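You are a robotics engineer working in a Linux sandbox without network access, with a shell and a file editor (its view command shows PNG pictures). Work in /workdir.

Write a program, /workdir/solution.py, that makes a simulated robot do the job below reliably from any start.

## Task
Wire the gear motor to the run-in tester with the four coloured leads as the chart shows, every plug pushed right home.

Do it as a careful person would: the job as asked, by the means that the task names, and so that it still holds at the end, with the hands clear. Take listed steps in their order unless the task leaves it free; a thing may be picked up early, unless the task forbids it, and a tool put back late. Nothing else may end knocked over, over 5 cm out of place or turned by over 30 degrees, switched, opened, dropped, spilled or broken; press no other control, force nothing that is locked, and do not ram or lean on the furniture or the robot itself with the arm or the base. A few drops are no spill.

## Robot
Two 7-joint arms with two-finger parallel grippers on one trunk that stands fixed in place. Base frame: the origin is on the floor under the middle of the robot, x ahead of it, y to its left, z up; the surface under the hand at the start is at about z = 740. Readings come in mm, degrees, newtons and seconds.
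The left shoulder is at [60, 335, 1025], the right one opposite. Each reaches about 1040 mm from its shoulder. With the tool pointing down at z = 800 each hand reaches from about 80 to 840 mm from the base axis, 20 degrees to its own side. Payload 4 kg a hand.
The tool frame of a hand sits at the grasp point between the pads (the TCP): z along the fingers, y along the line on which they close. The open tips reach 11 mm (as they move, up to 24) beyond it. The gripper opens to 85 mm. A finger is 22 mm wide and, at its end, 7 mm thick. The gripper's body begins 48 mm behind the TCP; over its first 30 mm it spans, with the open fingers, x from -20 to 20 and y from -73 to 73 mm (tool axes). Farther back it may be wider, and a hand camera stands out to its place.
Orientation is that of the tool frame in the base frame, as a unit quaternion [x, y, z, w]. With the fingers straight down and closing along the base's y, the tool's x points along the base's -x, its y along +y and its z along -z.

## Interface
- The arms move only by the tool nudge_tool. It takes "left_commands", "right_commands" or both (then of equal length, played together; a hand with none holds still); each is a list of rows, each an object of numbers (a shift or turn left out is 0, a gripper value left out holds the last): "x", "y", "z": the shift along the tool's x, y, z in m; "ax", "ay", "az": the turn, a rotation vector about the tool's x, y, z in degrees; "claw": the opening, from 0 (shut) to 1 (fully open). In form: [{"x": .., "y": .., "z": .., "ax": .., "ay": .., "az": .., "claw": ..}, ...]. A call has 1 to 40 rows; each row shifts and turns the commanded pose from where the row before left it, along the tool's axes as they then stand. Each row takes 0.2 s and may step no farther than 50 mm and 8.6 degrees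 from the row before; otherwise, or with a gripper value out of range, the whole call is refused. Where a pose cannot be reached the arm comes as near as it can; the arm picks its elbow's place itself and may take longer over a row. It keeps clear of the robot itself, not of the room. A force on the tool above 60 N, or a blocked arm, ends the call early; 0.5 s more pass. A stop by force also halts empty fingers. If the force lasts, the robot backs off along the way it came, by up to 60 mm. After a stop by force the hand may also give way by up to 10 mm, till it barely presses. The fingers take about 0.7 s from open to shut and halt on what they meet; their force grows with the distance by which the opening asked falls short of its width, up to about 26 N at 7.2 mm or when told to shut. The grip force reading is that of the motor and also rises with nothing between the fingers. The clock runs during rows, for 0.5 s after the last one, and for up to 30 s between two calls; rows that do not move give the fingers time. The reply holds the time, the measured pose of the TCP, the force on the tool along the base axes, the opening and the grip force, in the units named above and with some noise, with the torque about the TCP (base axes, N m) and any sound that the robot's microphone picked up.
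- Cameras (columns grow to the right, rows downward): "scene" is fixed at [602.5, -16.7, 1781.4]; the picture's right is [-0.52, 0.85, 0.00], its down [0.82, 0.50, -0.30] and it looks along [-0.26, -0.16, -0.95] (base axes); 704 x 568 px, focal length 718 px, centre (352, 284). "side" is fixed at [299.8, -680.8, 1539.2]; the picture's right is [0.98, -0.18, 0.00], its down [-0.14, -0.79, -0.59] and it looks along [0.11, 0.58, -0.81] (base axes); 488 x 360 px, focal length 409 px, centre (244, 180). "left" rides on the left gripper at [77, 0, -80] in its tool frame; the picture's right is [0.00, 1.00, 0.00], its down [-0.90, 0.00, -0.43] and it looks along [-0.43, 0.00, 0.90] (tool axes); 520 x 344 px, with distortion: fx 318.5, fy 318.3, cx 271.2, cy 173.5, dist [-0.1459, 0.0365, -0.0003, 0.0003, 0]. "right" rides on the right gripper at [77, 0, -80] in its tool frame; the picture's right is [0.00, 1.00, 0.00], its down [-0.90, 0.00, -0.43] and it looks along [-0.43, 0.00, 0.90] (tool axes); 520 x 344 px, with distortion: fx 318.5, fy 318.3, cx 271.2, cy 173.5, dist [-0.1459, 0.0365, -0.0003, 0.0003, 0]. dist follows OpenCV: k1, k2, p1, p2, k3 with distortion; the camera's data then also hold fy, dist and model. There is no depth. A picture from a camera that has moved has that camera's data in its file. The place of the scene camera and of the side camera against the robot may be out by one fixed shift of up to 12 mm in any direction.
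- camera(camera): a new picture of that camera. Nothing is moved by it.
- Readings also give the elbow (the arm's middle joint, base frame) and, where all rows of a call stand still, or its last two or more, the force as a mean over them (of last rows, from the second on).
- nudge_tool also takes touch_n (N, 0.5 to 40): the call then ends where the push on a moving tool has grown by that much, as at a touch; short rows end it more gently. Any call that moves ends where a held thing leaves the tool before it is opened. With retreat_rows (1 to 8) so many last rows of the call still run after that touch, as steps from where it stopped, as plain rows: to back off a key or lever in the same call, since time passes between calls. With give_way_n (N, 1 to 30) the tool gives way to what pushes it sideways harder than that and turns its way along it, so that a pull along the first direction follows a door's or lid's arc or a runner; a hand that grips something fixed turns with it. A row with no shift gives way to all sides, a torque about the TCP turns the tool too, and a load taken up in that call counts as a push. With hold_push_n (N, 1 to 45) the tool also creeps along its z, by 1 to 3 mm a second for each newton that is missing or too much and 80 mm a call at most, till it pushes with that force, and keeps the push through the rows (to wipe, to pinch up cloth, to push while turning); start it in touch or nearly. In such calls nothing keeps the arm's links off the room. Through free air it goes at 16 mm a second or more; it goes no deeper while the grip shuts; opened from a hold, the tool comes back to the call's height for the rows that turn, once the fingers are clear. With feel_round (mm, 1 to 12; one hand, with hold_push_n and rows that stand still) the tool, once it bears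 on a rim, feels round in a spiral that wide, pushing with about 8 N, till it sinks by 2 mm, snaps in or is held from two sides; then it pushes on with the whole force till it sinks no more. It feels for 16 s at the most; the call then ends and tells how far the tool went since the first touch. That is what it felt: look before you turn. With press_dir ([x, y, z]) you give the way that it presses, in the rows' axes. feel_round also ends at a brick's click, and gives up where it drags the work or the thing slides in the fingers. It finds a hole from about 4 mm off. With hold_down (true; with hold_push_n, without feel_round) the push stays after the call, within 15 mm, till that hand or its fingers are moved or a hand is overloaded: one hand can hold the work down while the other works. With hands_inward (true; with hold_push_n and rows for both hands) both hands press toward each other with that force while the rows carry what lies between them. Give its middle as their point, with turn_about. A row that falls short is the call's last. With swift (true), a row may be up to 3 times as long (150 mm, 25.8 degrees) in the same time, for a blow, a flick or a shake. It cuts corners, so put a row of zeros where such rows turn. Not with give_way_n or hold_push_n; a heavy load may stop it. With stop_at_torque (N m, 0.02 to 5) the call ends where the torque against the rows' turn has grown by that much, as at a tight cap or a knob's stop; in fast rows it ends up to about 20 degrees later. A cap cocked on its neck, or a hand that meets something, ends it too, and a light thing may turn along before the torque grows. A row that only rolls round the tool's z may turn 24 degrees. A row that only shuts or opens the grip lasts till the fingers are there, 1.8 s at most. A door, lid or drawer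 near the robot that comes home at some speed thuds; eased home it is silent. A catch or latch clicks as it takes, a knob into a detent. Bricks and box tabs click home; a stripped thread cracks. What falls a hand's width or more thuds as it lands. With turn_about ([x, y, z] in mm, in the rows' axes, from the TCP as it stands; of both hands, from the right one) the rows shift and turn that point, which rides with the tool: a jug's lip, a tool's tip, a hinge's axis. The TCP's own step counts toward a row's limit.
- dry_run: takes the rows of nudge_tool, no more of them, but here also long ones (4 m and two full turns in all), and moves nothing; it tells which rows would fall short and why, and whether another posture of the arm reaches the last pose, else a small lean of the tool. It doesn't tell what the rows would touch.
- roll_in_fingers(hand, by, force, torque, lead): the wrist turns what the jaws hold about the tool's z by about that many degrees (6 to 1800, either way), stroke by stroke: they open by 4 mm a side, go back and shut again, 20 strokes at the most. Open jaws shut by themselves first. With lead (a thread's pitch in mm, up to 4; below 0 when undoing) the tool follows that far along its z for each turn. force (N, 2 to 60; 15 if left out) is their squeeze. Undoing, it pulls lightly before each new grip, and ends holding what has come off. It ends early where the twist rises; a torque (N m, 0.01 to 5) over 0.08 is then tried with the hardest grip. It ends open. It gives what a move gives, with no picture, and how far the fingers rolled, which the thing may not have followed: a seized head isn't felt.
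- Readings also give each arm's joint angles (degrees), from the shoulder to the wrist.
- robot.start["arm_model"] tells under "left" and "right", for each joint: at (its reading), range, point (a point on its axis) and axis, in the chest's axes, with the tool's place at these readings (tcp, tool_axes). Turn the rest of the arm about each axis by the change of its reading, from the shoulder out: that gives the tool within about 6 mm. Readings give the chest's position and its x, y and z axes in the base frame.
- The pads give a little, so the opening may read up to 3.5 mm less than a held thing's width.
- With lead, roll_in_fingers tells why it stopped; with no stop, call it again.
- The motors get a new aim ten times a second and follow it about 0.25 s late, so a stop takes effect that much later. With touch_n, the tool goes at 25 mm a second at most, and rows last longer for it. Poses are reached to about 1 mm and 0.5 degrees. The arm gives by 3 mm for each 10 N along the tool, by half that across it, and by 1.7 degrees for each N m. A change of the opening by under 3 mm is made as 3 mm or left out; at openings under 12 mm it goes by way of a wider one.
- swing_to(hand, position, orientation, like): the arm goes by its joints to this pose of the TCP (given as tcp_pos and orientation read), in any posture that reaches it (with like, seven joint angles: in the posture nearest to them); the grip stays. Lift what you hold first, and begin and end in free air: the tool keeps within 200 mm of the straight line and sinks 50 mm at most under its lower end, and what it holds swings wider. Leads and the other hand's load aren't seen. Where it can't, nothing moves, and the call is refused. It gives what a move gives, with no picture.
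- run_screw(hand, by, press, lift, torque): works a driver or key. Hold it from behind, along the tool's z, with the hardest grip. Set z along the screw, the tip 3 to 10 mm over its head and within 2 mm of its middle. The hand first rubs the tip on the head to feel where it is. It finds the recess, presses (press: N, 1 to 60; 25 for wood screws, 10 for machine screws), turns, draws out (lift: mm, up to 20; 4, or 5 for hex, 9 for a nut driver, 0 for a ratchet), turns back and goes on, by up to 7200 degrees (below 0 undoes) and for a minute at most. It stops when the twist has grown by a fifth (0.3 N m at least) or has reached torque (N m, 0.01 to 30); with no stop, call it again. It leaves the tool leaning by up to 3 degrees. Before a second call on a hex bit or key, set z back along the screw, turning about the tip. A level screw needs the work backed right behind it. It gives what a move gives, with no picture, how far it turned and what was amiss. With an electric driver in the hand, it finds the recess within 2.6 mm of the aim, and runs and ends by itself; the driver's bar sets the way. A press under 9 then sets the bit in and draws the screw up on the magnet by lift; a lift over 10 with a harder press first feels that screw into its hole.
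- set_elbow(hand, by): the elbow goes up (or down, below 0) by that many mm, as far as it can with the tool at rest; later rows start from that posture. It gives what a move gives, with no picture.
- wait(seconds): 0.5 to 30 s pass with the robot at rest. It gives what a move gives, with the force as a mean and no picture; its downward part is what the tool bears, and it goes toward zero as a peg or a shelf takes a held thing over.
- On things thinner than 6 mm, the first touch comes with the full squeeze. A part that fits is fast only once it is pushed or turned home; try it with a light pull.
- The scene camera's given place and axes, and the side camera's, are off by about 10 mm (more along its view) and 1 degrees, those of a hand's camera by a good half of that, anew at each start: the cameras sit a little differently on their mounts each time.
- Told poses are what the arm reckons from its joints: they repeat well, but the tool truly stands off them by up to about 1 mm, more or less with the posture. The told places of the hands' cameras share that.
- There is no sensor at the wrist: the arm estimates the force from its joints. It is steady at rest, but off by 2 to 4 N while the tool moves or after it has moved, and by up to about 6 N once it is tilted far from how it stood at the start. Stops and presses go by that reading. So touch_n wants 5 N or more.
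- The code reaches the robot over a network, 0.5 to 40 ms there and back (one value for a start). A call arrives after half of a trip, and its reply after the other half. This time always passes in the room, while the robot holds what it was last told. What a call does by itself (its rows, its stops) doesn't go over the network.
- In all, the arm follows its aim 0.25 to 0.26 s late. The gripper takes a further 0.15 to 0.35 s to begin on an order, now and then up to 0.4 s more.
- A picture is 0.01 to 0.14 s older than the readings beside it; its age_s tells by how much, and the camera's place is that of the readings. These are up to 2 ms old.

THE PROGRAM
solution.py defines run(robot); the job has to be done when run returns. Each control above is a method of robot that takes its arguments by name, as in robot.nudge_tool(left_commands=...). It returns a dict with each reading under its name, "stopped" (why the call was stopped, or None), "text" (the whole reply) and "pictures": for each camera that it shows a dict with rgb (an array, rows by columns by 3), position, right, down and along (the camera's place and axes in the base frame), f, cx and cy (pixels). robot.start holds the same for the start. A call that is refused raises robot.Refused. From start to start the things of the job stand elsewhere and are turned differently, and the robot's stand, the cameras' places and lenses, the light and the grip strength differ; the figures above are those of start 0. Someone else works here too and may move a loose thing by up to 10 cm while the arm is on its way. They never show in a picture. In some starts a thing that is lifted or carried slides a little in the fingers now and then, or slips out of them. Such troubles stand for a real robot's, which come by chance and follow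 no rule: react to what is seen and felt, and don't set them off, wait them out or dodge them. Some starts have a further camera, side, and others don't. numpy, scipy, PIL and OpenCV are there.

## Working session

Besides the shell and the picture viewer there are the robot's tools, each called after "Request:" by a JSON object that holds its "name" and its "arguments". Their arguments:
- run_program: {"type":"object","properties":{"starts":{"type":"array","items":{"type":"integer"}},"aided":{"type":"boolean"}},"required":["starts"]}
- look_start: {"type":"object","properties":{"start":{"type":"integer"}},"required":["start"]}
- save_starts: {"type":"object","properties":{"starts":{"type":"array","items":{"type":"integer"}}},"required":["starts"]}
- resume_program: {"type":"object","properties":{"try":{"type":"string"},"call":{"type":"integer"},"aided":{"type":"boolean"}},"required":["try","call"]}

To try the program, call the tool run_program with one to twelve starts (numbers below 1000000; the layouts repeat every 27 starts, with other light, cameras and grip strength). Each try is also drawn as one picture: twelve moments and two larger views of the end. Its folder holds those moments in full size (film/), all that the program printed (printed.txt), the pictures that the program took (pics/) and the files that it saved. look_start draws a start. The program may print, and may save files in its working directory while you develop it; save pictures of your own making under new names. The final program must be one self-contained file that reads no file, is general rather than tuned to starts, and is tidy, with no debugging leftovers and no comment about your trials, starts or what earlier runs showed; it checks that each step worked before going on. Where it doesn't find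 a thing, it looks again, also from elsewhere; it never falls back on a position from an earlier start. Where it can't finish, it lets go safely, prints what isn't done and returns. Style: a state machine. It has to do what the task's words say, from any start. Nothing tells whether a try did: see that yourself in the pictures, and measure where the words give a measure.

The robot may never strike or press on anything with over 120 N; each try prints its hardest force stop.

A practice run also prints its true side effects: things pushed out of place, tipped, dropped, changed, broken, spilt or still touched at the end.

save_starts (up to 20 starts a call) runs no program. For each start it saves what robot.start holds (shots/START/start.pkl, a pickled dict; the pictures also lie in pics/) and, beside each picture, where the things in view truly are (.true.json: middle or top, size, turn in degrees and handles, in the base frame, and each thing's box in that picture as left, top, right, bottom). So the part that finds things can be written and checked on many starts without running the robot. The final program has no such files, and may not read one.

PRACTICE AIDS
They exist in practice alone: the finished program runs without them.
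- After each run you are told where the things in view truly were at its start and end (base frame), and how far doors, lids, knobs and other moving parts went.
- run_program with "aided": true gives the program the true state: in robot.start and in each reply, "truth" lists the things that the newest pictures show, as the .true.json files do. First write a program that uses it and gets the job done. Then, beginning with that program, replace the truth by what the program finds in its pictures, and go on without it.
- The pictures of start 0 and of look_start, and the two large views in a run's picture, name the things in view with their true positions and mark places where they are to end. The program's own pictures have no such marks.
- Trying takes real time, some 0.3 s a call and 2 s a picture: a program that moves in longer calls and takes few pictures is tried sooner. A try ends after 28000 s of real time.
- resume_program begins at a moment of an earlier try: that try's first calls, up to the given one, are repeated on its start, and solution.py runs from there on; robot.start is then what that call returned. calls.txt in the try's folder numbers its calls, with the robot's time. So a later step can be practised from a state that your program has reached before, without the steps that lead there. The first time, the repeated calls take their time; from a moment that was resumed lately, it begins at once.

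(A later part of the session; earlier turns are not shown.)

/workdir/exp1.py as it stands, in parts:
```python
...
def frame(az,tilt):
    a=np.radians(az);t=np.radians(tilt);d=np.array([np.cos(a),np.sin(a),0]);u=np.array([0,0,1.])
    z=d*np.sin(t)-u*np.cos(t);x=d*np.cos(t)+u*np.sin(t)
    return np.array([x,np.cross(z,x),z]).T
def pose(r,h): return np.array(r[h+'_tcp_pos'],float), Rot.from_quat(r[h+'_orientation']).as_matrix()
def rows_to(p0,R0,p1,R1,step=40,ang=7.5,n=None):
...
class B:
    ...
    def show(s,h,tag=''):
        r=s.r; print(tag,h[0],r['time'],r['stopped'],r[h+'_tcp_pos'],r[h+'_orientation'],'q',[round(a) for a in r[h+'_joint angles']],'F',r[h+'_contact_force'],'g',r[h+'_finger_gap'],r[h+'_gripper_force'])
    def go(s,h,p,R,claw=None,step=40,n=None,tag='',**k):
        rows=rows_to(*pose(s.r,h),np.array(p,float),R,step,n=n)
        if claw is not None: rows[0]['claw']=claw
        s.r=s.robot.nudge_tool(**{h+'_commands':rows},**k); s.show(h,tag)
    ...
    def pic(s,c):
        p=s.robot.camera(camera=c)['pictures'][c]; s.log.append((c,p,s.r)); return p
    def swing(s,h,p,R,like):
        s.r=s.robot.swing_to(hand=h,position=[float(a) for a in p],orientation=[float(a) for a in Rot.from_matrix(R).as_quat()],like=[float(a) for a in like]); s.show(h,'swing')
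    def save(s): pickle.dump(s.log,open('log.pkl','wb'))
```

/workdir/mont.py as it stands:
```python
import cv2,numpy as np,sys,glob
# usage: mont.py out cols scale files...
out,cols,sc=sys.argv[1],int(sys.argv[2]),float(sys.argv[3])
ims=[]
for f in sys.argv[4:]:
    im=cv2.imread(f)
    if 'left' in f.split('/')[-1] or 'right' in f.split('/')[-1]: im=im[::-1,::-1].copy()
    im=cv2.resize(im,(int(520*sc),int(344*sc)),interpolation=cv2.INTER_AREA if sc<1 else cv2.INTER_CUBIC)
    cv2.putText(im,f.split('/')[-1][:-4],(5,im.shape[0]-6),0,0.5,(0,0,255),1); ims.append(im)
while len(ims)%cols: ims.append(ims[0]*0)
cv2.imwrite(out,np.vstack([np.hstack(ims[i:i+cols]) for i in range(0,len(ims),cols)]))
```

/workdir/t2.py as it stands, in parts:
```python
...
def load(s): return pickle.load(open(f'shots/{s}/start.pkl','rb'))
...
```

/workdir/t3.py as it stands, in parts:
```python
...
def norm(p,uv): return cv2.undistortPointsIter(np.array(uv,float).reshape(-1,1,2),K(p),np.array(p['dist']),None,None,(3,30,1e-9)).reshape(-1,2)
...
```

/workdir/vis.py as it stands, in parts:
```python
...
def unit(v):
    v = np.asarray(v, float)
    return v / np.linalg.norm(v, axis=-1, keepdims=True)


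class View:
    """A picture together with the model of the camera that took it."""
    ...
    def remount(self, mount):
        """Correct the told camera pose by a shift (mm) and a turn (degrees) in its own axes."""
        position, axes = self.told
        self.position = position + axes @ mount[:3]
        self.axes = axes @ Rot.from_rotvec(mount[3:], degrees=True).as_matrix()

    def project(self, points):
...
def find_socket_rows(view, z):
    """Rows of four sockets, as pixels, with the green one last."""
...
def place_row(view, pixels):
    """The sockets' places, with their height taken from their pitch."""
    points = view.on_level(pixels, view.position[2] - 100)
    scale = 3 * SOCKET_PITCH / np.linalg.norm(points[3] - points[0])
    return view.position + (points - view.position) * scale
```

Request:
{"name": "run_program", "arguments": {"starts": [6]}}

```text
start 6: the program ran to its end; ended at 62 s after 41 calls; force stops 0; side effects: none; picture: runs/004_start6/film.png
truly, at the start (base frame, mm): brown test lead middle [320.0, -94.0, 743.0]; brown test plug middle [315.0, 179.0, 747.0], turned 77.0 degrees; brown test plug middle [325.0, -367.0, 747.0], turned 96.0 degrees; black test lead middle [228.0, -48.0, 743.0]; black test plug middle [218.0, 225.0, 747.0], turned 78.0 degrees; black test plug middle [239.0, -321.0, 747.0], turned 97.0 degrees; grey test lead middle [373.0, -84.0, 743.0]; grey test plug middle [389.0, 189.0, 747.0], turned 80.0 degrees; grey test plug middle [357.0, -356.0, 747.0], turned 78.0 degrees; green test lead middle [271.0, -92.0, 743.0]; green test plug middle [254.0, 181.0, 747.0], turned 79.0 degrees; green test plug middle [288.0, -364.0, 747.0], turned 98.0 degrees; wiring chart middle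 [677.0, -160.0, 873.0], turned -76.0 degrees; ear defenders middle [755.0, -525.0, 781.0], turned -110.0 degrees
truly, at the end (base frame, mm): brown test lead middle [320.0, -94.0, 743.0]; brown test plug middle [315.0, 179.0, 747.0], turned 77.0 degrees; brown test plug middle [325.0, -367.0, 747.0], turned 96.0 degrees; black test lead middle [228.0, -48.0, 743.0]; black test plug middle [218.0, 225.0, 747.0], turned 78.0 degrees; black test plug middle [239.0, -321.0, 747.0], turned 97.0 degrees; grey test lead middle [373.0, -84.0, 743.0]; grey test plug middle [389.0, 189.0, 747.0], turned 80.0 degrees; grey test plug middle [357.0, -356.0, 747.0], turned 78.0 degrees; green test lead middle [271.0, -92.0, 743.0]; green test plug middle [254.0, 181.0, 747.0], turned 79.0 degrees; green test plug middle [288.0, -364.0, 747.0], turned 98.0 degrees; wiring chart middle [677.0, -160.0, 873.0], turned -76.0 degrees
4, 300.9, 1020.2] [0.001, 1.0, -0.002, 0.0] q [-24, 8, -33, 104, -175, -69, -10] F [-0.5, 0.1, -0.4] g 85.0 0.0
y.5 l 28.1 None [399.4, 300.9, 1020.2] [0.001, 1.0, -0.002, 0.0] q [-24, 8, -33, 104, -175, -69, -10] F [-0.5, 0.2, -0.5] g 85.0 0.1
zero l 29.2 None [399.2, 301.9, 1020.0] [0.001, 1.0, -0.002, 0.0] q [-25, 8, -33, 104, -175, -69, -10] F [-1.0, 0.1, -0.6] g 85.0 0.1
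 l 32.2 None [314.5, 178.8, 899.8] [0.707, 0.708, -0.001, -0.003] q [-12, 18, -52, 124, -160, -46, 37] F [1.4, 1.3, -0.4] g 27.3 0.0
 l 34.2 None [316.6, 159.0, 820.8] [0.639, 0.642, 0.302, -0.298] q [40, 55, -28, 99, -141, -87, -1] F [1.1, 0.1, 1.0] g 27.3 0.0
 l 35.0 None [315.0, 158.7, 784.3] [0.642, 0.641, 0.297, -0.298] q [41, 59, -27, 99, -139, -83, -3] F [0.5, -0.4, 0.3] g 27.3 0.1
 l 36.2 None [314.0, 158.8, 900.1] [0.683, 0.684, 0.183, -0.181] q [26, 34, -38, 108, -146, -77, 9] F [-0.5, 0.9, 0.7] g 27.3 0.0
 l 38.3 None [380.7, 179.1, 950.5] [0.383, 0.924, 0.002, -0.001] q [-3, 16, -35, 110, -169, -57, 8] F [-1.1, 0.7, -0.9] g 27.3 0.0
 l 41.3 None [430.1, 75.2, 928.5] [0.002, 0.94, -0.001, 0.34] q [68, 18, 15, 128, -108, -28, -118] F [1.2, -0.6, 1.3] g 27.3 0.1
 l 42.3 None [430.0, 74.6, 880.6] [-0.002, 0.939, 0.001, 0.343] q [72, 26, 21, 131, -89, -23, -142] F [0.5, -1.7, 1.8] g 27.3 0.2
 l 45.6 None [399.7, 299.6, 1020.9] [0.001, 1.0, -0.003, 0.001] q [-26, 9, -35, 104, -175, -69, -10] F [0.1, 0.1, 0.3] g 27.3 0.0
 r 48.5 None [324.7, -366.7, 900.1] [-0.706, 0.708, -0.002, -0.002] q [-64, 56, -104, 129, -125, -79, 25] F [-0.2, -0.4, 0.9] g 26.9 0.2
 r 50.5 None [324.4, -347.0, 820.4] [-0.639, 0.643, -0.299, -0.299] q [3, 62, -55, 125, -118, -94, -19] F [0.5, -1.8, 3.9] g 26.9 0.1
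 r 51.2 None [325.0, -346.8, 784.3] [0.644, -0.638, 0.298, 0.3] q [4, 67, -52, 125, -113, -92, -21] F [-0.6, -1.1, 3.6] g 26.9 0.0
 r 52.7 None [324.9, -347.6, 900.4] [-0.683, 0.684, -0.184, -0.179] q [-25, 43, -80, 128, -125, -87, 2] F [-0.8, -2.3, -0.1] g 26.9 0.0
 r 54.8 None [380.3, -367.7, 949.9] [-0.382, 0.924, 0.002, -0.003] q [-64, 43, -94, 114, -136, -75, -1] F [0.2, -0.4, -0.3] g 26.9 0.2
 r 58.0 None [439.4, -223.7, 929.3] [-0.002, 0.94, -0.001, 0.341] q [-20, 16, -59, 142, -78, -35, -126] F [-1.9, -0.9, 2.7] g 26.9 0.1
 r 58.7 None [440.3, -225.6, 920.3] [0.002, 0.938, -0.003, 0.345] q [-17, 19, -58, 143, -74, -39, -131] F [-1.5, -0.2, 3.6] g 26.9 0.0
 r 61.8 None [400.4, -299.6, 1020.2] [-0.002, 1.0, 0.002, -0.002] q [-54, 28, -86, 103, -152, -77, -37] F [-0.3, -0.4, -0.2] g 26.9 0.0
```

```bash
cd /workdir; head -10 runs/004_start6/printed.txt; python3 mont.py tmp/a.png 4 0.9 $(ls runs/004_start6/pics/*.png | grep -v 000_ | sed -n '1,7p;9,13p')
```

```text
swing l 10.7 None [400.2, 300.1, 1020.1] [0.001, 1.0, -0.002, 0.0] q [-24, 9, -33, 104, -175, -69, -10] F [0.1, 0.1, -0.1] g 85.0 0.2
swing r 22.1 None [400.4, -300.2, 1020.3] [-0.001, 1.0, 0.001, 0.0] q [-55, 28, -86, 103, -152, -76, -38] F [-0.7, -0.8, 0.3] g 85.0 0.1
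zero l 22.8 None [400.1, 299.8, 1020.2] [0.001, 1.0, -0.002, 0.0] q [-24, 9, -33, 104, -175, -69, -10] F [-0.6, 0.6, -0.6] g 85.0 0.0
zero l 23.6 None [400.1, 299.8, 1020.2] [0.001, 1.0, -0.002, 0.0] q [-24, 9, -33, 104, -175, -69, -10] F [-0.5, 0.6, -0.7] g 85.0 0.1
x.3 l 24.3 None [400.1, 299.8, 1020.2] [0.001, 1.0, -0.002, 0.0] q [-24, 9, -33, 104, -175, -69, -10] F [-0.5, 0.6, -0.5] g 85.0 0.2
x.3 l 25.0 None [399.3, 300.1, 1020.0] [0.001, 1.0, -0.002, 0.0] q [-24, 8, -33, 104, -175, -69, -10] F [-0.7, 0.5, -0.3] g 85.0 0.0
x.3 l 25.7 None [399.4, 300.0, 1020.0] [0.001, 1.0, -0.002, 0.0] q [-24, 9, -33, 104, -175, -69, -10] F [-0.4, 0.5, -0.3] g 85.0 0.1
y.5 l 26.6 None [399.5, 300.9, 1020.2] [0.001, 1.0, -0.002, 0.0] q [-24, 9, -33, 104, -175, -69, -10] F [-0.5, 0.2, -0.5] g 85.0 0.0
y.5 l 27.3 None [399.4, 300.9, 1020.2] [0.001, 1.0, -0.002, 0.0] q [-24, 8, -33, 104, -175, -69, -10] F [-0.5, 0.1, -0.4] g 85.0 0.0
y.5 l 28.1 None [399.4, 300.9, 1020.2] [0.001, 1.0, -0.002, 0.0] q [-24, 8, -33, 104, -175, -69, -10] F [-0.5, 0.2, -0.5] g 85.0 0.1
```

View /workdir/tmp/a.png

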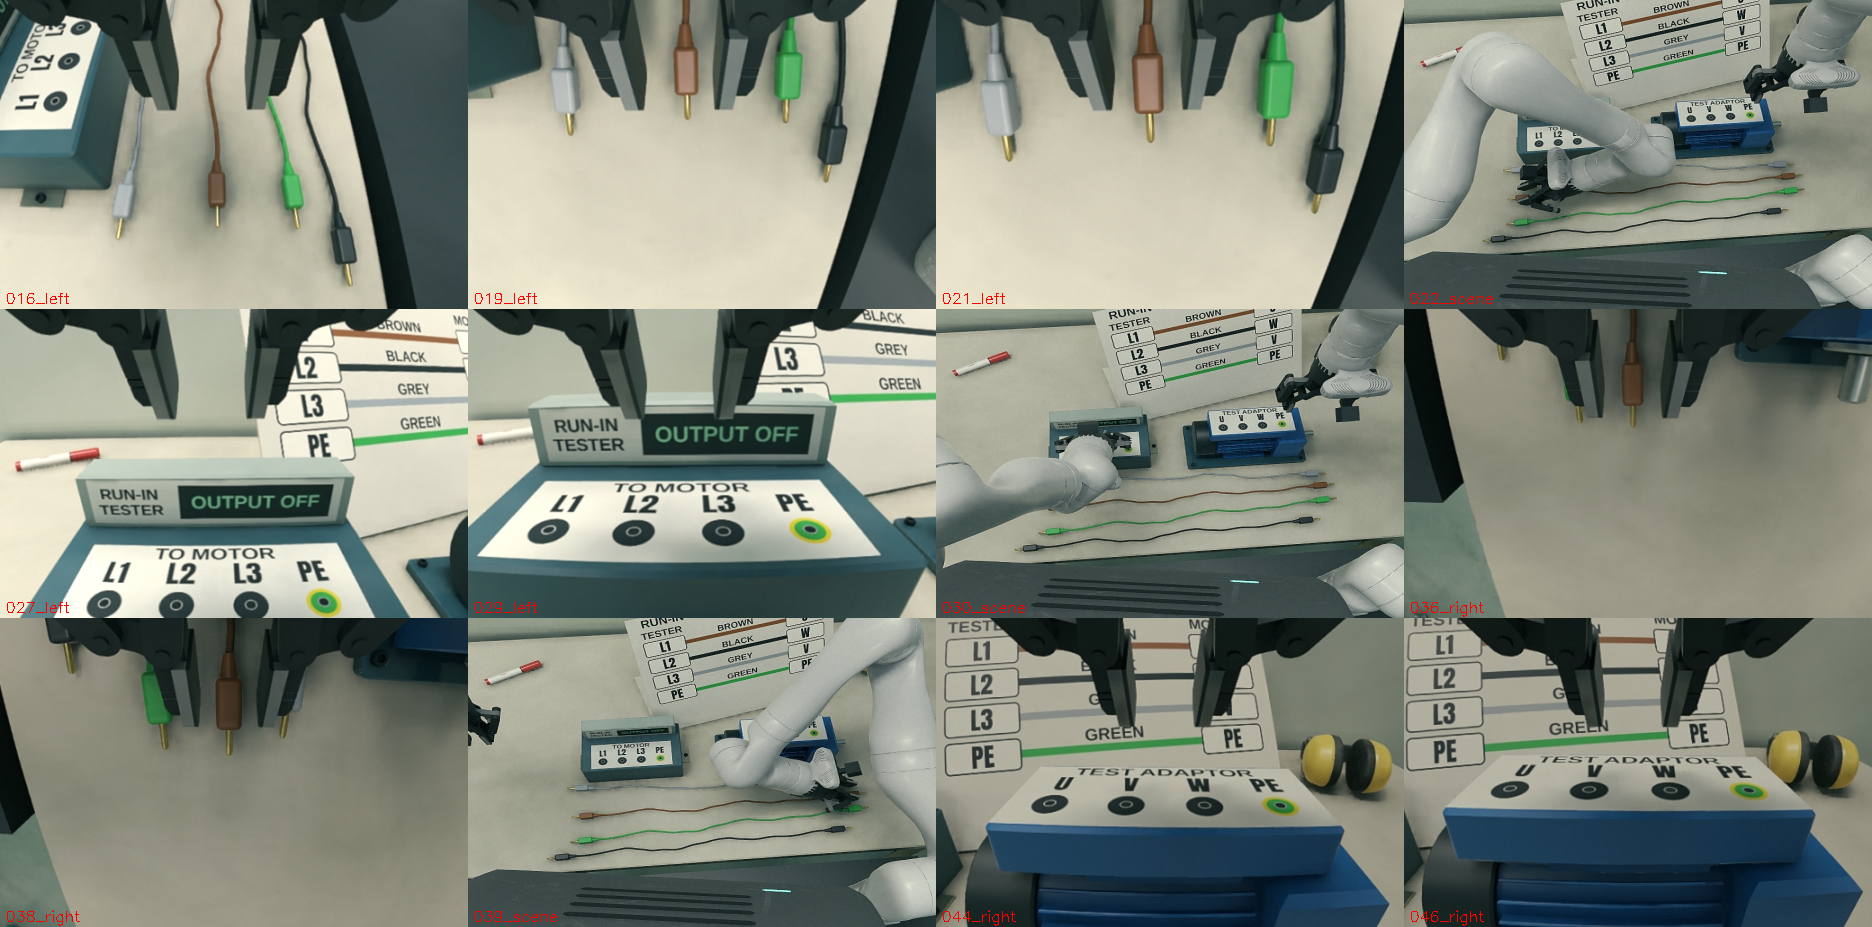

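```bash
cd /workdir; cat >> exp1.py <<'E'
def row_pts(x): return np.array([[x[0]-np.sin(x[3]/100)*k*38,x[1]+np.cos(x[3]/100)*k*38,x[2]] for k in (1.5,.5,-.5,-1.5)])
def calib(obs,x0):
    def res(x):
        r=[]
        for v,d in obs:
            v.remount(x[4:]); r+=list((v.project(row_pts(x))-d).ravel())
        return np.r_[r,x[4:7]/4*.3,x[7:]/0.4*.3]
    s=least_squares(res,np.r_[x0,0,np.zeros(6)]); print(len(obs),s.x.round(2),np.sqrt(np.mean(s.fun**2))); return s.x
CAM=np.array([77,0,-80.]);LOOK=unit([-.43,0,.9])
def aim(target,R,dist): return np.array(target)-R@(CAM+unit([-.3,0,.9])*dist)
E
cat > exp1b.py <<'E'
def run(robot):
    b=B(robot); X={}
    for h,sg in (('left',1),('right',-1)):
        q=np.array(b.r[h+'_joint angles']); q[4]-=180; q[5]*=-1; q[6]-=180
        b.swing(h,[400,sg*300,1020],frame(180,0),q)
    for h,sg,c in (('left',1,[430,75,809]),('right',-1,[440,-225,867])):
        obs=[]
        for az,t,d in [(180,0,260),(180,-30,200),(180-sg*45,-20,190),(180-sg*90,0,190),(180-sg*90,35,220),(180,10,190),(180+sg*30,-10,190)]:
            R=frame(az,t); b.go(h,aim(c,R,d),R); v=View(b.pic(h))
            r=[a for a in find_socket_rows(v,c[2]) if np.linalg.norm(place_row(v,a).mean(0)-c)<40]
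            if r: obs.append((v,r[0]))
        X[h]=calib(obs,c)
        b.go(h,[400,sg*300,1020],frame(180,0))
    b.save()
E
cat vis.py exp1.py exp1b.py > solution.py; python3 - <<'E'
import json,glob
for t in json.load(open('/workdir/shots/6/pics/000_scene.true.json'))['things']:
    if 'lead' in t['name']: print(t['name'],t['corners'][:2])
E
```

```text
brown test lead [[315.0, 153.0, 747.0], [325.0, -341.0, 747.0]]
black test lead [[219.0, 199.0, 747.0], [238.0, -295.0, 747.0]]
grey test lead [[359.0, -330.0, 747.0], [359.0, -330.0, 747.0]]
green test lead [[255.0, 155.0, 747.0], [286.0, -338.0, 747.0]]
```

Request:
{"name": "run_program", "arguments": {"starts": [6]}}

```text
start 6: the program ran to its end; ended at 62 s after 32 calls; force stops 0; side effects: none; picture: runs/005_start6/film.png
truly, at the start (base frame, mm): brown test lead middle [320.0, -94.0, 743.0]; brown test plug middle [315.0, 179.0, 747.0], turned 77.0 degrees; brown test plug middle [325.0, -367.0, 747.0], turned 96.0 degrees; black test lead middle [228.0, -48.0, 743.0]; black test plug middle [218.0, 225.0, 747.0], turned 78.0 degrees; black test plug middle [239.0, -321.0, 747.0], turned 97.0 degrees; grey test lead middle [373.0, -84.0, 743.0]; grey test plug middle [389.0, 189.0, 747.0], turned 80.0 degrees; grey test plug middle [357.0, -356.0, 747.0], turned 78.0 degrees; green test lead middle [271.0, -92.0, 743.0]; green test plug middle [254.0, 181.0, 747.0], turned 79.0 degrees; green test plug middle [288.0, -364.0, 747.0], turned 98.0 degrees; wiring chart middle [677.0, -160.0, 873.0], turned -76.0 degrees; ear defenders middle [755.0, -525.0, 781.0], turned -110.0 degrees
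truly, at the end (base frame, mm): brown test lead middle [320.0, -94.0, 743.0]; brown test plug middle [315.0, 179.0, 747.0], turned 77.0 degrees; brown test plug middle [325.0, -367.0, 747.0], turned 96.0 degrees; black test lead middle [228.0, -48.0, 743.0]; black test plug middle [218.0, 225.0, 747.0], turned 78.0 degrees; black test plug middle [239.0, -321.0, 747.0], turned 97.0 degrees; grey test lead middle [373.0, -84.0, 743.0]; grey test plug middle [389.0, 189.0, 747.0], turned 80.0 degrees; grey test plug middle [357.0, -356.0, 747.0], turned 78.0 degrees; green test lead middle [271.0, -92.0, 743.0]; green test plug middle [254.0, 181.0, 747.0], turned 79.0 degrees; green test plug middle [288.0, -364.0, 747.0], turned 98.0 degrees; wiring chart middle [677.0, -160.0, 873.0], turned -76.0 degrees; marker pen middle [755.0, 345.0, 749.0], turned -65.0 degrees
4, -300.2, 1020.3] [-0.001, 1.0, 0.001, 0.0] q [-55, 28, -86, 103, -152, -76, -38] F [-0.7, -0.8, 0.3] g 85.0 0.1
 l 24.0 None [424.8, 75.3, 974.3] [0.0, 1.0, 0.002, 0.0] q [10, 27, -37, 91, -163, -68, -51] F [-0.8, 0.6, 0.1] g 85.0 0.1
 l 26.4 None [388.1, 74.8, 911.8] [0.0, 0.966, 0.0, 0.258] q [47, 17, -11, 126, -123, -34, -104] F [0.0, -0.1, 1.8] g 85.0 0.0
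 l 29.3 None [416.5, 88.3, 909.3] [0.376, 0.91, -0.067, 0.161] q [-13, 27, -58, 120, -137, -30, -28] F [-0.5, -0.2, -1.0] g 85.0 0.1
 l 31.9 None [429.5, 57.6, 908.6] [0.71, 0.705, 0.0, -0.001] q [-1, 46, -66, 94, -136, -70, 16] F [-0.2, 0.1, -0.5] g 85.0 0.1
 l 34.0 None [430.9, -4.2, 910.4] [0.673, 0.676, 0.212, -0.213] q [37, 61, -45, 56, -131, -110, 16] F [0.5, 0.3, 0.7] g 85.0 0.0
 l 37.7 None [463.6, 74.8, 904.7] [-0.001, 0.996, 0.0, -0.086] q [7, 43, -40, 82, -159, -72, -48] F [-0.8, 0.0, -0.7] g 85.0 0.0
 l 39.9 None [429.0, 74.2, 910.6] [-0.259, 0.962, 0.02, 0.084] q [22, 28, -27, 102, -152, -54, -93] F [0.8, -0.4, -0.4] g 85.0 0.0
7 [ 4.2815e+02  7.5920e+01  8.0925e+02  5.5000e-01 -4.0600e+00 -3.2000e-01
  1.3360e+01 -2.4000e-01 -3.1000e-01  1.3000e-01] 0.2604945201049496
 l 42.7 None [400.5, 299.3, 1020.8] [0.004, 1.0, 0.001, 0.0] q [-50, 18, -71, 103, -162, -72, -25] F [1.0, 0.3, -0.5] g 85.0 0.1
 r 43.8 None [434.7, -224.8, 1033.6] [0.0, 1.0, -0.001, -0.002] q [-34, 30, -76, 93, -151, -80, -46] F [0.5, -0.9, 0.0] g 85.0 0.1
 r 45.8 None [397.5, -225.4, 968.9] [0.001, 0.965, -0.001, 0.261] q [-72, 7, -105, 134, -131, -30, -71] F [-0.6, -1.2, 2.7] g 85.0 0.0
 r 48.7 None [427.1, -237.2, 966.1] [-0.376, 0.91, 0.069, 0.162] q [-58, 43, -99, 120, -130, -55, -17] F [-0.8, 0.1, 1.1] g 85.0 0.1
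 r 51.2 None [439.6, -208.9, 967.1] [-0.706, 0.708, -0.003, -0.002] q [-30, 50, -92, 100, -129, -86, 21] F [-0.4, -1.1, 1.6] g 85.0 0.1
 r 53.5 None [440.2, -144.5, 968.6] [-0.674, 0.675, -0.211, -0.213] q [13, 50, -61, 80, -128, -109, 14] F [0.2, -1.9, 0.8] g 85.0 0.0
 r 57.2 None [474.6, -225.0, 962.7] [-0.002, 0.996, 0.001, -0.086] q [-17, 37, -51, 86, -157, -79, -36] F [0.4, -1.4, -0.2] g 85.0 0.1
 r 59.3 None [439.0, -224.8, 969.0] [0.255, 0.963, -0.022, 0.084] q [-14, 17, -44, 108, -155, -57, -72] F [0.4, -1.8, 1.4] g 85.0 0.2
7 [ 4.4105e+02 -2.2425e+02  8.6808e+02 -3.0000e-01  1.7800e+00 -4.4600e+00
 -5.9400e+00 -4.6000e-01  1.3000e-01 -6.0000e-02] 0.17749336879626965
 r 61.6 None [400.0, -299.4, 1020.0] [0.001, 1.0, 0.0, 0.002] q [-49, 17, -68, 103, -164, -71, -24] F [-0.5, -0.7, 0.1] g 85.0 0.0
```

```bash
cd /workdir; cat > exp2.py <<'E'
class C(B):
    def __init__(s,robot):
        B.__init__(s,robot); s.cmd={h:pose(s.r,h) for h in ('left','right')}
    def move(s,goals,claw=None,step=40,tag='',hold=0,**k):
        n=max(len(rows_to(*s.cmd[h],np.array(p,float),R,step)) for h,(p,R) in goals.items())
        a={}
        for h,(p,R) in goals.items():
            rows=rows_to(*s.cmd[h],np.array(p,float),R,n=n)+[{} for _ in range(hold)]
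            if claw is not None: rows[0]['claw']=claw
            a[h+'_commands']=rows; s.cmd[h]=(np.array(p,float),R)
        s.r=s.robot.nudge_tool(**a,**k)
        for h in goals:
            if s.r['stopped'] or k: s.cmd[h]=pose(s.r,h); print(s.r['text'].split('time:')[0])
            s.show(h,tag); 
    def go(s,h,p,R,**k): s.move({h:(p,R)},**k)
    def by(s,h,d,**k): s.go(h,s.cmd[h][0]+d,s.cmd[h][1],**k)
    def claw(s,h,c): s.rows(h,[dict(claw=c)],'claw')
TH=55
E
cat > exp1b.py <<'E'
def run(robot):
    b=C(robot); tip={}
    for h,sg,c,d in (('left',1,[315,179,747],[0,1,0]),('right',-1,[325,-367,747],[0,-1,0])):
        d=unit(d);R=frame(np.degrees(np.arctan2(d[1],d[0])),TH)
        corner=np.array(c)+d*(12-17)+[0,0,-5]
        p=corner-R@[-11,0,24]
        b.go(h,p+[0,0,130],frame(sg*90,20),claw=0.32)
        b.go(h,p+[0,0,25],R); b.pic(h)
        b.go(h,p+[0,0,-12],R,touch_n=6,step=2,tag='touch'); print('planned',p)
        b.rows(h,[{}]*3); b.pic(h)
        b.go(h,p,R); b.pic(h)
        b.claw(h,0); b.pic(h)
        tip[h]=R.T@(np.array(c)+d*28-pose(b.r,h)[0]); print('tip',tip[h])
        b.by(h,[0,-sg*20,50],step=20); b.pic(h)
        b.go(h,np.array(c)+[0,-sg*80,100],frame(sg*110,-10)); b.pic(h); b.pic('scene')
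    b.move({'left':([330,100,950],frame(180,TH-90)),'right':([380,-200,1000],frame(200,TH-90))}); b.pic('scene'); b.pic('side'); b.pic('left'); b.pic('right')
    b.save()
E
cat vis.py exp1.py exp2.py exp1b.py > solution.py
```

```text
(no output)
```

Request:
{"name": "resume_program", "arguments": {"try": "runs/005_start6", "call": 32}}

```text
start 6: the program ran to its end; ended at 96 s after 35 calls; force stops 0; side effects: rt brown lead t is still touched; rt brown lead m is still touched; picture: runs/006_start6/film.png
truly, at the start (base frame, mm): brown test lead middle [320.0, -94.0, 743.0]; brown test plug middle [315.0, 179.0, 747.0], turned 77.0 degrees; brown test plug middle [325.0, -367.0, 747.0], turned 96.0 degrees; black test lead middle [228.0, -48.0, 743.0]; black test plug middle [218.0, 225.0, 747.0], turned 78.0 degrees; black test plug middle [239.0, -321.0, 747.0], turned 97.0 degrees; grey test lead middle [373.0, -84.0, 743.0]; grey test plug middle [389.0, 189.0, 747.0], turned 80.0 degrees; grey test plug middle [357.0, -356.0, 747.0], turned 78.0 degrees; green test lead middle [271.0, -92.0, 743.0]; green test plug middle [254.0, 181.0, 747.0], turned 79.0 degrees; green test plug middle [288.0, -364.0, 747.0], turned 98.0 degrees; wiring chart middle [677.0, -160.0, 873.0], turned -76.0 degrees; ear defenders middle [755.0, -525.0, 781.0], turned -110.0 degrees
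truly, at the end (base frame, mm): brown test lead middle [445.0, -32.0, 1023.0]; brown test plug middle [346.0, 99.0, 931.0], turned -1.0 degrees; brown test plug middle [396.0, -193.0, 980.0], turned -159.0 degrees; black test lead middle [228.0, -48.0, 743.0]; black test plug middle [218.0, 225.0, 747.0], turned 78.0 degrees; black test plug middle [239.0, -321.0, 747.0], turned 97.0 degrees; grey test lead middle [374.0, -84.0, 743.0]; grey test plug middle [389.0, 189.0, 747.0], turned 81.0 degrees; grey test plug middle [359.0, -356.0, 747.0], turned 83.0 degrees; green test lead middle [271.0, -92.0, 743.0]; green test plug middle [254.0, 181.0, 747.0], turned 79.0 degrees; green test plug middle [288.0, -364.0, 747.0], turned 98.0 degrees; wiring chart middle [677.0, -160.0, 873.0], turned -76.0 degrees
as the tool got [317.2, 160.0, 763.2] [0.626, 0.629, 0.327, -0.325] q [33, 72, -44, 94, -128, -98, -15] F [1.9, 0.7, 1.7] g 27.3 0.1
planned [315.         160.64969174 764.77650696]
 l 71.4 None [317.2, 160.0, 763.2] [0.626, 0.629, 0.327, -0.325] q [33, 72, -44, 94, -128, -98, -15] F [1.8, 0.9, 1.3] g 27.3 0.3
 l 72.2 None [314.5, 160.4, 764.8] [0.626, 0.629, 0.327, -0.325] q [33, 72, -44, 95, -129, -98, -15] F [2.0, 1.1, -0.3] g 27.3 0.0
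claw l 73.5 None [314.6, 160.3, 764.9] [0.628, 0.627, 0.324, -0.328] q [33, 72, -44, 94, -129, -98, -14] F [2.1, 0.8, 0.1] g 14.0 31.8
tip [12.12319798  0.4        48.52141868]
 l 74.7 None [314.6, 140.8, 814.6] [0.628, 0.627, 0.324, -0.328] q [34, 67, -46, 92, -133, -103, -12] F [0.8, 1.6, -0.1] g 14.0 32.0
 l 77.3 None [314.1, 99.1, 847.5] [0.571, 0.816, -0.048, 0.071] q [-11, 39, -70, 129, -122, -40, -28] F [-0.4, -0.2, -0.1] g 14.0 31.9
 r 80.5 None [325.0, -348.7, 894.9] [0.698, -0.695, 0.123, 0.123] q [-37, 33, -76, 129, -129, -70, 19] F [0.1, -0.8, 1.5] g 27.3 0.1
 r 82.0 None [325.1, -349.2, 790.3] [-0.626, 0.627, -0.326, -0.329] q [12, 64, -42, 123, -118, -87, -18] F [-1.2, -1.5, 4.0] g 27.3 0.1

touch r 86.0 stopped in row 17 (right hand): the force on the tool changed by as much as was asked; the commanded pose now lies on the row's line, as far along as the tool got [324.9, -348.9, 762.6] [-0.627, 0.627, -0.326, -0.328] q [13, 68, -40, 122, -115, -86, -21] F [-0.1, -1.7, 4.8] g 27.3 0.2
planned [ 325.         -348.64969174  764.77650696]
 r 87.2 None [324.9, -349.1, 762.6] [-0.627, 0.627, -0.326, -0.327] q [13, 68, -40, 122, -115, -86, -21] F [-0.3, -2.1, 4.1] g 27.3 0.0
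 r 87.9 None [324.7, -348.1, 764.9] [-0.627, 0.627, -0.326, -0.327] q [13, 67, -40, 122, -115, -86, -20] F [-0.2, -2.5, 3.1] g 27.3 0.1
claw r 89.5 None [324.8, -348.2, 765.0] [-0.627, 0.627, -0.326, -0.328] q [13, 67, -40, 122, -115, -86, -20] F [-0.6, -2.3, 3.4] g 14.0 31.8
tip [12.09864042 -0.2        48.66069153]
 r 90.6 None [324.5, -327.8, 815.2] [0.628, -0.627, 0.326, 0.326] q [14, 60, -44, 121, -122, -90, -16] F [-0.4, -2.7, 2.6] g 14.0 31.4
 r 93.2 None [324.4, -286.9, 846.6] [-0.574, 0.814, 0.052, 0.071] q [-56, 42, -81, 137, -124, -42, 6] F [-0.5, -2.0, 0.0] g 14.0 31.4
 l 95.9 None [328.9, 99.5, 950.2] [0.001, 0.953, 0.0, 0.302] q [22, 11, -52, 132, -117, -49, -120] F [0.6, -0.8, 0.3] g 14.0 31.9
 r 95.9 None [379.4, -198.9, 999.5] [-0.169, 0.939, 0.05, 0.297] q [-100, 16, -133, 137, -136, -26, -46] F [-1.7, -0.9, 0.7] g 14.0 31.7
```

```bash
cd /workdir; head -7 runs/006_start6/printed.txt; ls runs/006_start6/pics/*.png | wc -l; python3 mont.py tmp/a.png 4 0.9 $(ls runs/006_start6/pics/*.png | tail -18 | sed -n '2p;4,7p;11p;13,18p')
```

```text
 l 64.8 None [315.3, 160.3, 894.7] [0.696, 0.697, 0.125, -0.121] q [2, 42, -70, 113, -134, -80, -4] F [0.2, 0.1, 0.4] g 27.3 0.0
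 l 66.4 None [316.3, 161.0, 789.8] [0.625, 0.629, 0.327, -0.327] q [33, 69, -44, 95, -130, -99, -14] F [1.6, 0.0, 1.0] g 27.3 0.0

touch l 70.3 stopped in row 17 (left hand): the force on the tool changed by as much as was asked; the commanded pose now lies on the row's line, as far along as the tool got [317.2, 160.0, 763.2] [0.626, 0.629, 0.327, -0.325] q [33, 72, -44, 94, -128, -98, -15] F [1.9, 0.7, 1.7] g 27.3 0.1
planned [315.         160.64969174 764.77650696]
 l 71.4 None [317.2, 160.0, 763.2] [0.626, 0.629, 0.327, -0.325] q [33, 72, -44, 94, -128, -98, -15] F [1.8, 0.9, 1.3] g 27.3 0.3
 l 72.2 None [314.5, 160.4, 764.8] [0.626, 0.629, 0.327, -0.325] q [33, 72, -44, 95, -129, -98, -15] F [2.0, 1.1, -0.3] g 27.3 0.0
18
```

View /workdir/tmp/a.png

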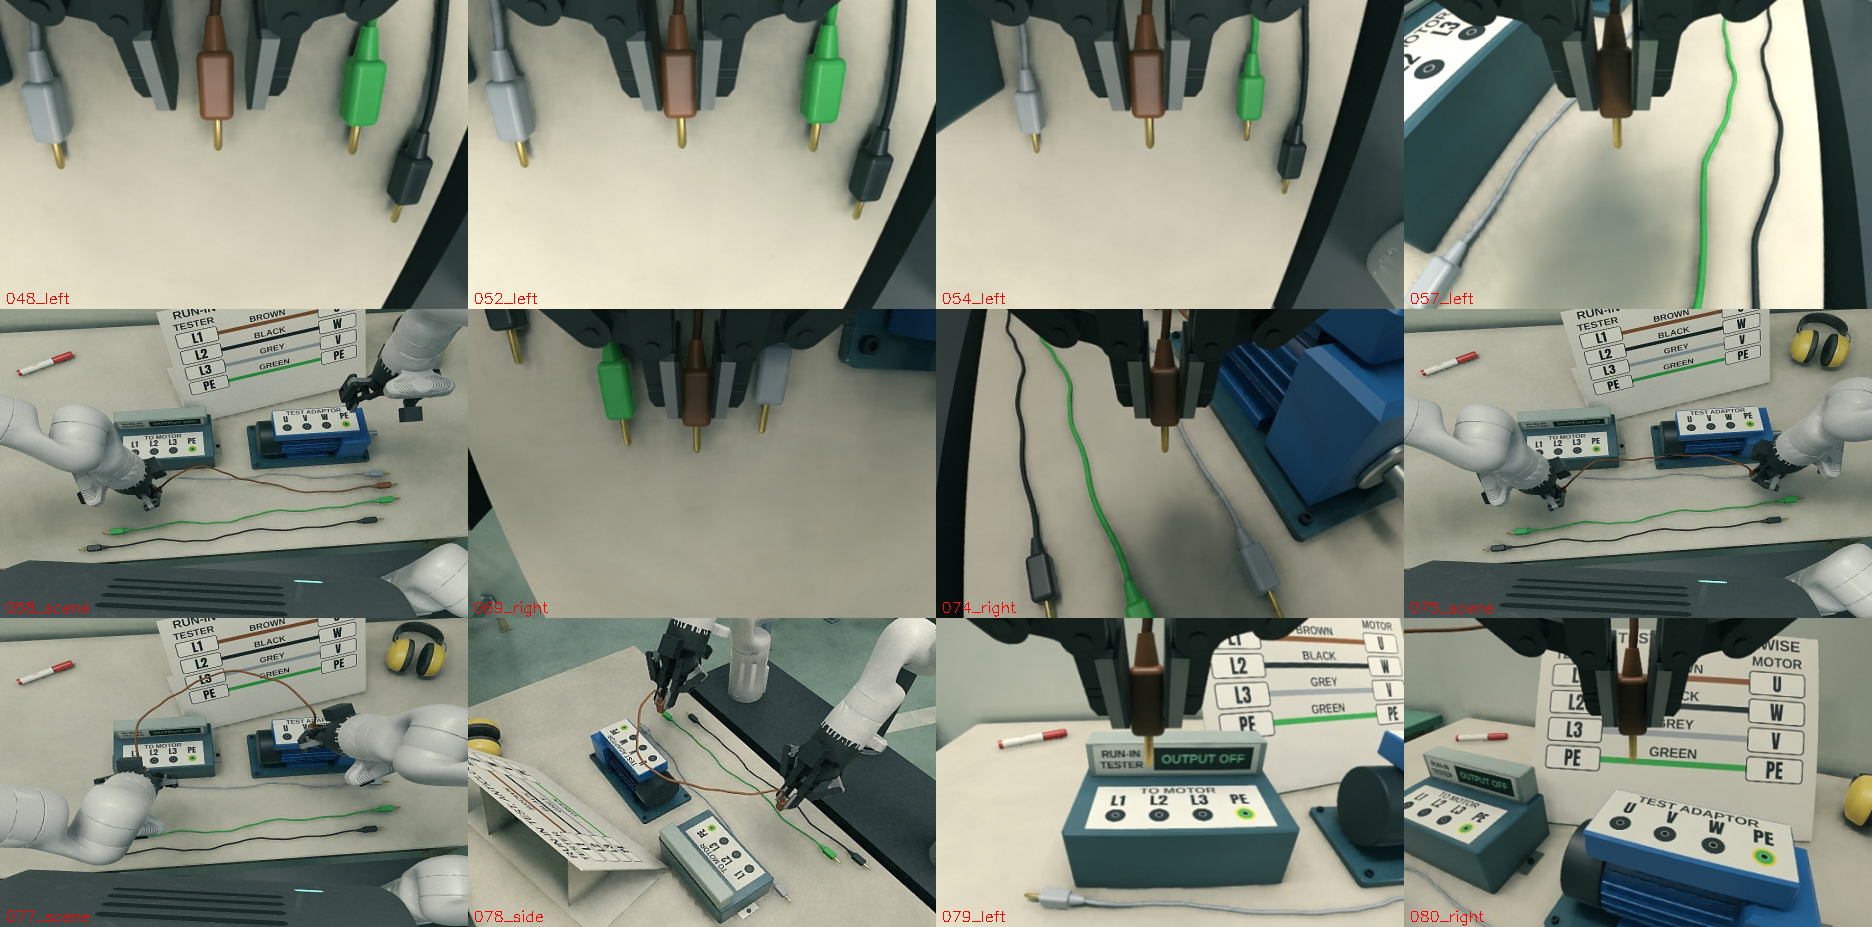

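```bash
cd /workdir; cat > exp1b.py <<'E'
def run(robot):
    b=C(robot); tip=np.array([12.1,0,48.6])
    S={'left':row_pts([428.15,75.92,809.25,0.0])[0],'right':row_pts([441.05,-224.25,868.1,0])[0]}
    R={'left':frame(180,TH-90),'right':frame(200,TH-90)}
    at=lambda h,z:(S[h]+[0,0,z]-R[h]@tip,R[h])
    b.move({h:at(h,40) for h in S})
    b.move({h:at(h,6) for h in S},hold=2); b.pic('left'); b.pic('right'); b.pic('side')
    for h in S:
        for z in [2,0,-2,-4,-6,-8,-10,-12,-14,-16,-18,-20,-22,-24]:
            b.go(h,*at(h,z),hold=3); p,Rm=pose(b.r,h); print('     z',z,(p+Rm@tip-S[h]).round(1),b.r[h+'_ft_torque'],b.r['text'].split('time:')[0],[k for k in b.r if 'sound' in k])
            if z in (-8,-24): b.pic(h)
            if b.r[h+'_contact_force'][2]>32: break
        b.pic(h)
        b.go(h,*pose(b.r,h))
        b.claw(h,0.28); b.pic(h)
        b.by(h,[-40,0,0]+np.array([0,0,30]),step=15); b.pic(h)
        b.by(h,[-40,0,60]); b.pic(h)
    b.move({'left':([350,300,1020],frame(180,0)),'right':([350,-400,1020],frame(180,0))}); b.pic('scene'); b.pic('side')
    b.save()
E
cat vis.py exp1.py exp2.py exp1b.py > solution.py; tail -2 runs/006_start6/calls.txt
```

```text
66 96.0 s camera
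67 96.0 s camera
```

Request:
{"name": "resume_program", "arguments": {"try": "runs/006_start6", "call": 67}}

```text
start 6: the program ran to its end; ended at 150 s after 56 calls; force stops 0; side effects: none; picture: runs/007_start6/film.png
truly, at the start (base frame, mm): brown test lead middle [320.0, -94.0, 743.0]; brown test plug middle [315.0, 179.0, 747.0], turned 77.0 degrees; brown test plug middle [325.0, -367.0, 747.0], turned 96.0 degrees; black test lead middle [228.0, -48.0, 743.0]; black test plug middle [218.0, 225.0, 747.0], turned 78.0 degrees; black test plug middle [239.0, -321.0, 747.0], turned 97.0 degrees; grey test lead middle [373.0, -84.0, 743.0]; grey test plug middle [389.0, 189.0, 747.0], turned 80.0 degrees; grey test plug middle [357.0, -356.0, 747.0], turned 78.0 degrees; green test lead middle [271.0, -92.0, 743.0]; green test plug middle [254.0, 181.0, 747.0], turned 79.0 degrees; green test plug middle [288.0, -364.0, 747.0], turned 98.0 degrees; wiring chart middle [677.0, -160.0, 873.0], turned -76.0 degrees; ear defenders middle [755.0, -525.0, 781.0], turned -110.0 degrees
truly, at the end (base frame, mm): brown test lead middle [530.0, -28.0, 887.0]; brown test plug middle [433.0, 148.0, 825.0], turned -84.0 degrees; brown test plug middle [441.0, -168.0, 880.0], turned -160.0 degrees; black test lead middle [228.0, -48.0, 743.0]; black test plug middle [218.0, 225.0, 747.0], turned 78.0 degrees; black test plug middle [239.0, -321.0, 747.0], turned 97.0 degrees; grey test lead middle [374.0, -84.0, 743.0]; grey test plug middle [389.0, 189.0, 747.0], turned 81.0 degrees; grey test plug middle [359.0, -356.0, 747.0], turned 83.0 degrees; green test lead middle [271.0, -92.0, 743.0]; green test plug middle [254.0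, 181.0, 747.0], turned 79.0 degrees; green test plug middle [288.0, -364.0, 747.0], turned 98.0 degrees; wiring chart middle [677.0, -160.0, 873.0], turned -76.0 degrees
.4, -173.6, 910.1] [-0.164, 0.939, 0.054, 0.297] q [-31, 27, -74, 141, -77, -34, -107] F [0.1, -2.2, 7.4] g 14.0 31.7
     z -8 [ 0.3 -0.  -4.7] [0.22, -0.16, 0.09]  []
 r 132.0 None [424.5, -173.7, 907.3] [-0.164, 0.939, 0.054, 0.297] q [-30, 28, -73, 141, -76, -34, -108] F [1.4, -2.3, 5.5] g 14.0 32.2
     z -10 [ 0.4 -0.1 -7.5] [0.26, -0.08, 0.19]  []
 r 133.3 None [424.2, -173.6, 906.1] [-0.164, 0.939, 0.053, 0.298] q [-30, 28, -73, 141, -75, -35, -108] F [1.1, -3.2, 7.2] g 14.0 31.9
     z -12 [ 0.2 -0.1 -8.7] [0.29, -0.15, 0.26]  []
 r 134.6 None [424.2, -173.8, 905.1] [-0.164, 0.939, 0.054, 0.298] q [-30, 28, -73, 141, -74, -35, -109] F [0.9, -3.4, 10.9] g 14.0 31.6
     z -14 [ 0.2 -0.2 -9.7] [0.2, -0.12, 0.25]  []
 r 136.0 None [424.4, -173.7, 904.4] [-0.164, 0.939, 0.054, 0.298] q [-30, 29, -73, 141, -74, -36, -109] F [-1.1, -3.7, 15.1] g 14.0 31.4
     z -16 [  0.4  -0.1 -10.4] [0.21, -0.06, 0.27]  []
 r 137.3 None [423.9, -173.7, 903.6] [-0.164, 0.938, 0.053, 0.299] q [-30, 29, -73, 142, -74, -36, -110] F [-2.0, -4.2, 18.3] g 14.0 32.0
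     z -18 [  0.   -0.2 -11.1] [0.23, -0.04, 0.3]  []
 r 138.6 None [424.5, -173.8, 899.5] [-0.165, 0.939, 0.054, 0.298] q [-29, 30, -72, 142, -72, -37, -111] F [-0.6, -3.2, 12.6] g 14.0 31.8
     z -20 [  0.5  -0.2 -15.3] [0.23, 0.06, 0.19]  []
 r 139.9 None [424.3, -173.8, 899.4] [-0.164, 0.938, 0.053, 0.299] q [-29, 30, -72, 142, -72, -37, -111] F [-2.1, -4.4, 19.8] g 14.0 32.0
     z -22 [  0.4  -0.3 -15.3] [0.22, 0.04, 0.17]  []
 r 141.3 None [424.3, -173.7, 899.4] [-0.164, 0.938, 0.053, 0.3] q [-28, 30, -72, 142, -72, -37, -111] F [-2.7, -5.0, 22.5] g 14.0 31.9
     z -24 [  0.5  -0.2 -15.3] [0.21, 0.03, 0.17]  []
 r 142.1 None [424.6, -173.8, 899.5] [-0.164, 0.939, 0.054, 0.297] q [-29, 30, -72, 142, -73, -36, -110] F [1.6, -1.4, 1.1] g 14.0 31.6
claw r 143.2 None [424.6, -173.9, 900.7] [-0.163, 0.939, 0.059, 0.298] q [-30, 30, -73, 142, -72, -36, -111] F [-1.0, -1.5, 2.0] g 24.1 0.0
 r 144.6 None [383.6, -174.4, 930.2] [-0.162, 0.939, 0.057, 0.299] q [-42, 17, -84, 144, -85, -26, -104] F [-0.7, -1.6, 1.9] g 24.1 0.0
 r 145.8 None [344.6, -174.0, 991.0] [-0.163, 0.939, 0.058, 0.299] q [-65, 26, -126, 140, -113, -46, -84] F [-0.9, -1.2, 1.0] g 24.1 0.1
 l 150.2 None [349.8, 299.7, 1021.4] [0.0, 1.0, 0.0, 0.0] q [76, -5, 68, 113, -175, -69, -10] F [0.5, -0.5, -0.2] g 24.1 0.1
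 r 150.2 None [349.3, -400.5, 1019.6] [-0.001, 1.0, 0.005, 0.0] q [-74, 49, -113, 110, -137, -93, -46] F [-0.3, -0.8, 0.7] g 24.1 0.1
```

```bash
cd /workdir; grep -v '^$' runs/007_start6/printed.txt | sed -E 's/ q \[[^]]*\]//; s/\[-?0\.[0-9]+, -?[01]\.[0-9]+, -?0\.[0-9]+, -?0\.[0-9]+\]//' | paste - - | cut -c1-170 | head -24; ls runs/007_start6/pics/*.png | wc -l; python3 mont.py tmp/a.png 4 0.9 $(ls runs/007_start6/pics/*.png | sed -n '1,2p;4,8p;11,13p;16,17p')
```

```text
 l 98.4 None [409.4, 133.4, 895.8]  F [0.0, -0.7, 1.0] g 14.0 31.9	 r 98.4 None [423.8, -173.9, 956.1]  F [-2.1, -0.7, 2.0] g 14.0 31.9
 l 99.7 None [409.7, 134.1, 862.3]  F [0.2, -0.9, 1.0] g 14.0 32.0	 r 99.7 None [423.8, -173.9, 921.0]  F [-1.1, -1.9, 1.5] g 14.0 32.1
 l 101.1 None [409.8, 133.7, 858.3]  F [-0.2, -0.7, 0.5] g 14.0 31.6	     z 2 [-0.4  1.1  2.3] [0.13, 0.34, 0.28]  []
 l 102.4 None [410.0, 133.8, 857.4]  F [-0.3, -0.7, 3.4] g 14.0 32.1	     z 0 [-0.1  1.2  1.5] [0.28, 0.16, 0.16]  []
 l 103.7 None [409.9, 133.8, 857.3]  F [-1.8, 0.0, 8.1] g 14.0 31.9	     z -2 [-0.1  1.2  1.4] [0.32, 0.15, 0.17]  []
 l 105.1 None [409.8, 133.8, 857.2]  F [-2.9, 0.4, 12.6] g 14.0 32.0	     z -4 [0.  1.3 1.4] [0.34, 0.14, 0.17]  []
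 l 106.4 None [409.7, 133.8, 857.2]  F [-3.4, 0.5, 14.7] g 14.0 31.8	     z -6 [0.  1.2 1.4] [0.35, 0.14, 0.19]  []
 l 107.7 None [409.6, 133.7, 857.2]  F [-4.4, 1.0, 19.3] g 14.0 31.8	     z -8 [0.  1.2 1.4] [0.38, 0.1, 0.18]  []
 l 109.1 None [410.1, 133.5, 856.9]  F [-4.6, 1.6, 23.7] g 14.0 31.8	     z -10 [0.8 1.  1.3] [0.33, 0.06, 0.16]  []
 l 110.4 None [411.7, 133.3, 856.2]  F [-2.9, 2.7, 26.6] g 14.0 31.9	     z -12 [2.6 0.8 0.6] [0.29, 0.08, 0.12]  []
 l 111.7 None [412.0, 133.3, 855.9]  F [-1.8, 2.9, 28.7] g 14.0 31.7	     z -14 [3.1 0.8 0.4] [0.33, 0.08, 0.09]  []
 l 113.1 None [413.4, 133.2, 854.7]  F [-0.1, 2.4, 29.5] g 14.0 31.7	     z -16 [ 4.7  0.7 -0.7] [0.32, -0.01, 0.16]  []
 l 114.4 None [414.2, 133.2, 853.7]  F [1.7, 2.5, 30.6] g 14.0 31.8	     z -18 [ 5.6  0.6 -1.7] [0.2, 0.12, 0.17]  []
 l 115.7 None [415.0, 133.2, 849.0]  F [4.5, 2.0, 26.6] g 14.0 32.4	     z -20 [ 6.3  0.7 -6.4] [0.23, 0.15, 0.28]  []
 l 117.0 None [414.9, 133.2, 849.0]  F [4.0, 2.4, 29.6] g 14.0 31.5	     z -22 [ 6.3  0.7 -6.4] [0.25, 0.14, 0.27]  []
 l 118.4 None [415.2, 133.3, 848.2]  F [4.0, 2.6, 32.1] g 14.0 31.8	     z -24 [ 6.8  0.7 -7.1] [0.26, 0.12, 0.29]  []
 l 119.2 None [415.0, 134.3, 848.7]  F [0.0, -0.8, 1.0] g 14.0 32.0	claw l 120.3 None [415.2, 134.0, 849.9]  F [0.1, -0.4, 0.7] g 24.1 0.0
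 l 121.7 None [374.9, 133.7, 879.0]  F [0.4, -1.1, 0.6] g 24.1 0.1	 l 122.6 None [335.4, 133.2, 939.5]  F [1.3, -0.2, 1.3] g 24.1 0.0
 r 124.0 None [423.7, -173.6, 917.5]  F [-1.4, -2.0, 1.5] g 14.0 31.8	     z 2 [-0.4 -0.   2.7] [0.21, -0.02, 0.1]  []
 r 125.3 None [423.6, -173.7, 915.5]  F [-1.1, -1.6, 1.8] g 14.0 31.8	     z 0 [-0.5 -0.1  0.7] [0.26, 0.05, 0.1]  []
 r 126.6 None [423.9, -173.6, 913.6]  F [-0.4, -2.0, 2.2] g 14.0 31.9	     z -2 [-0.1 -0.  -1.2] [0.28, -0.04, 0.13]  []
 r 128.0 None [424.5, -174.0, 911.7]  F [-0.2, -1.5, 3.6] g 14.0 32.8	     z -4 [ 0.3 -0.3 -3.1] [0.23, -0.13, 0.11]  []
 r 129.3 None [424.3, -173.6, 910.9]  F [0.8, -1.7, 5.5] g 14.0 32.1	     z -6 [ 0.2 -0.  -3.9] [0.2, -0.13, 0.09]  []
 r 130.6 None [424.4, -173.6, 910.1]  F [0.1, -2.2, 7.4] g 14.0 31.7	     z -8 [ 0.3 -0.  -4.7] [0.22, -0.16, 0.09]  []
18
```

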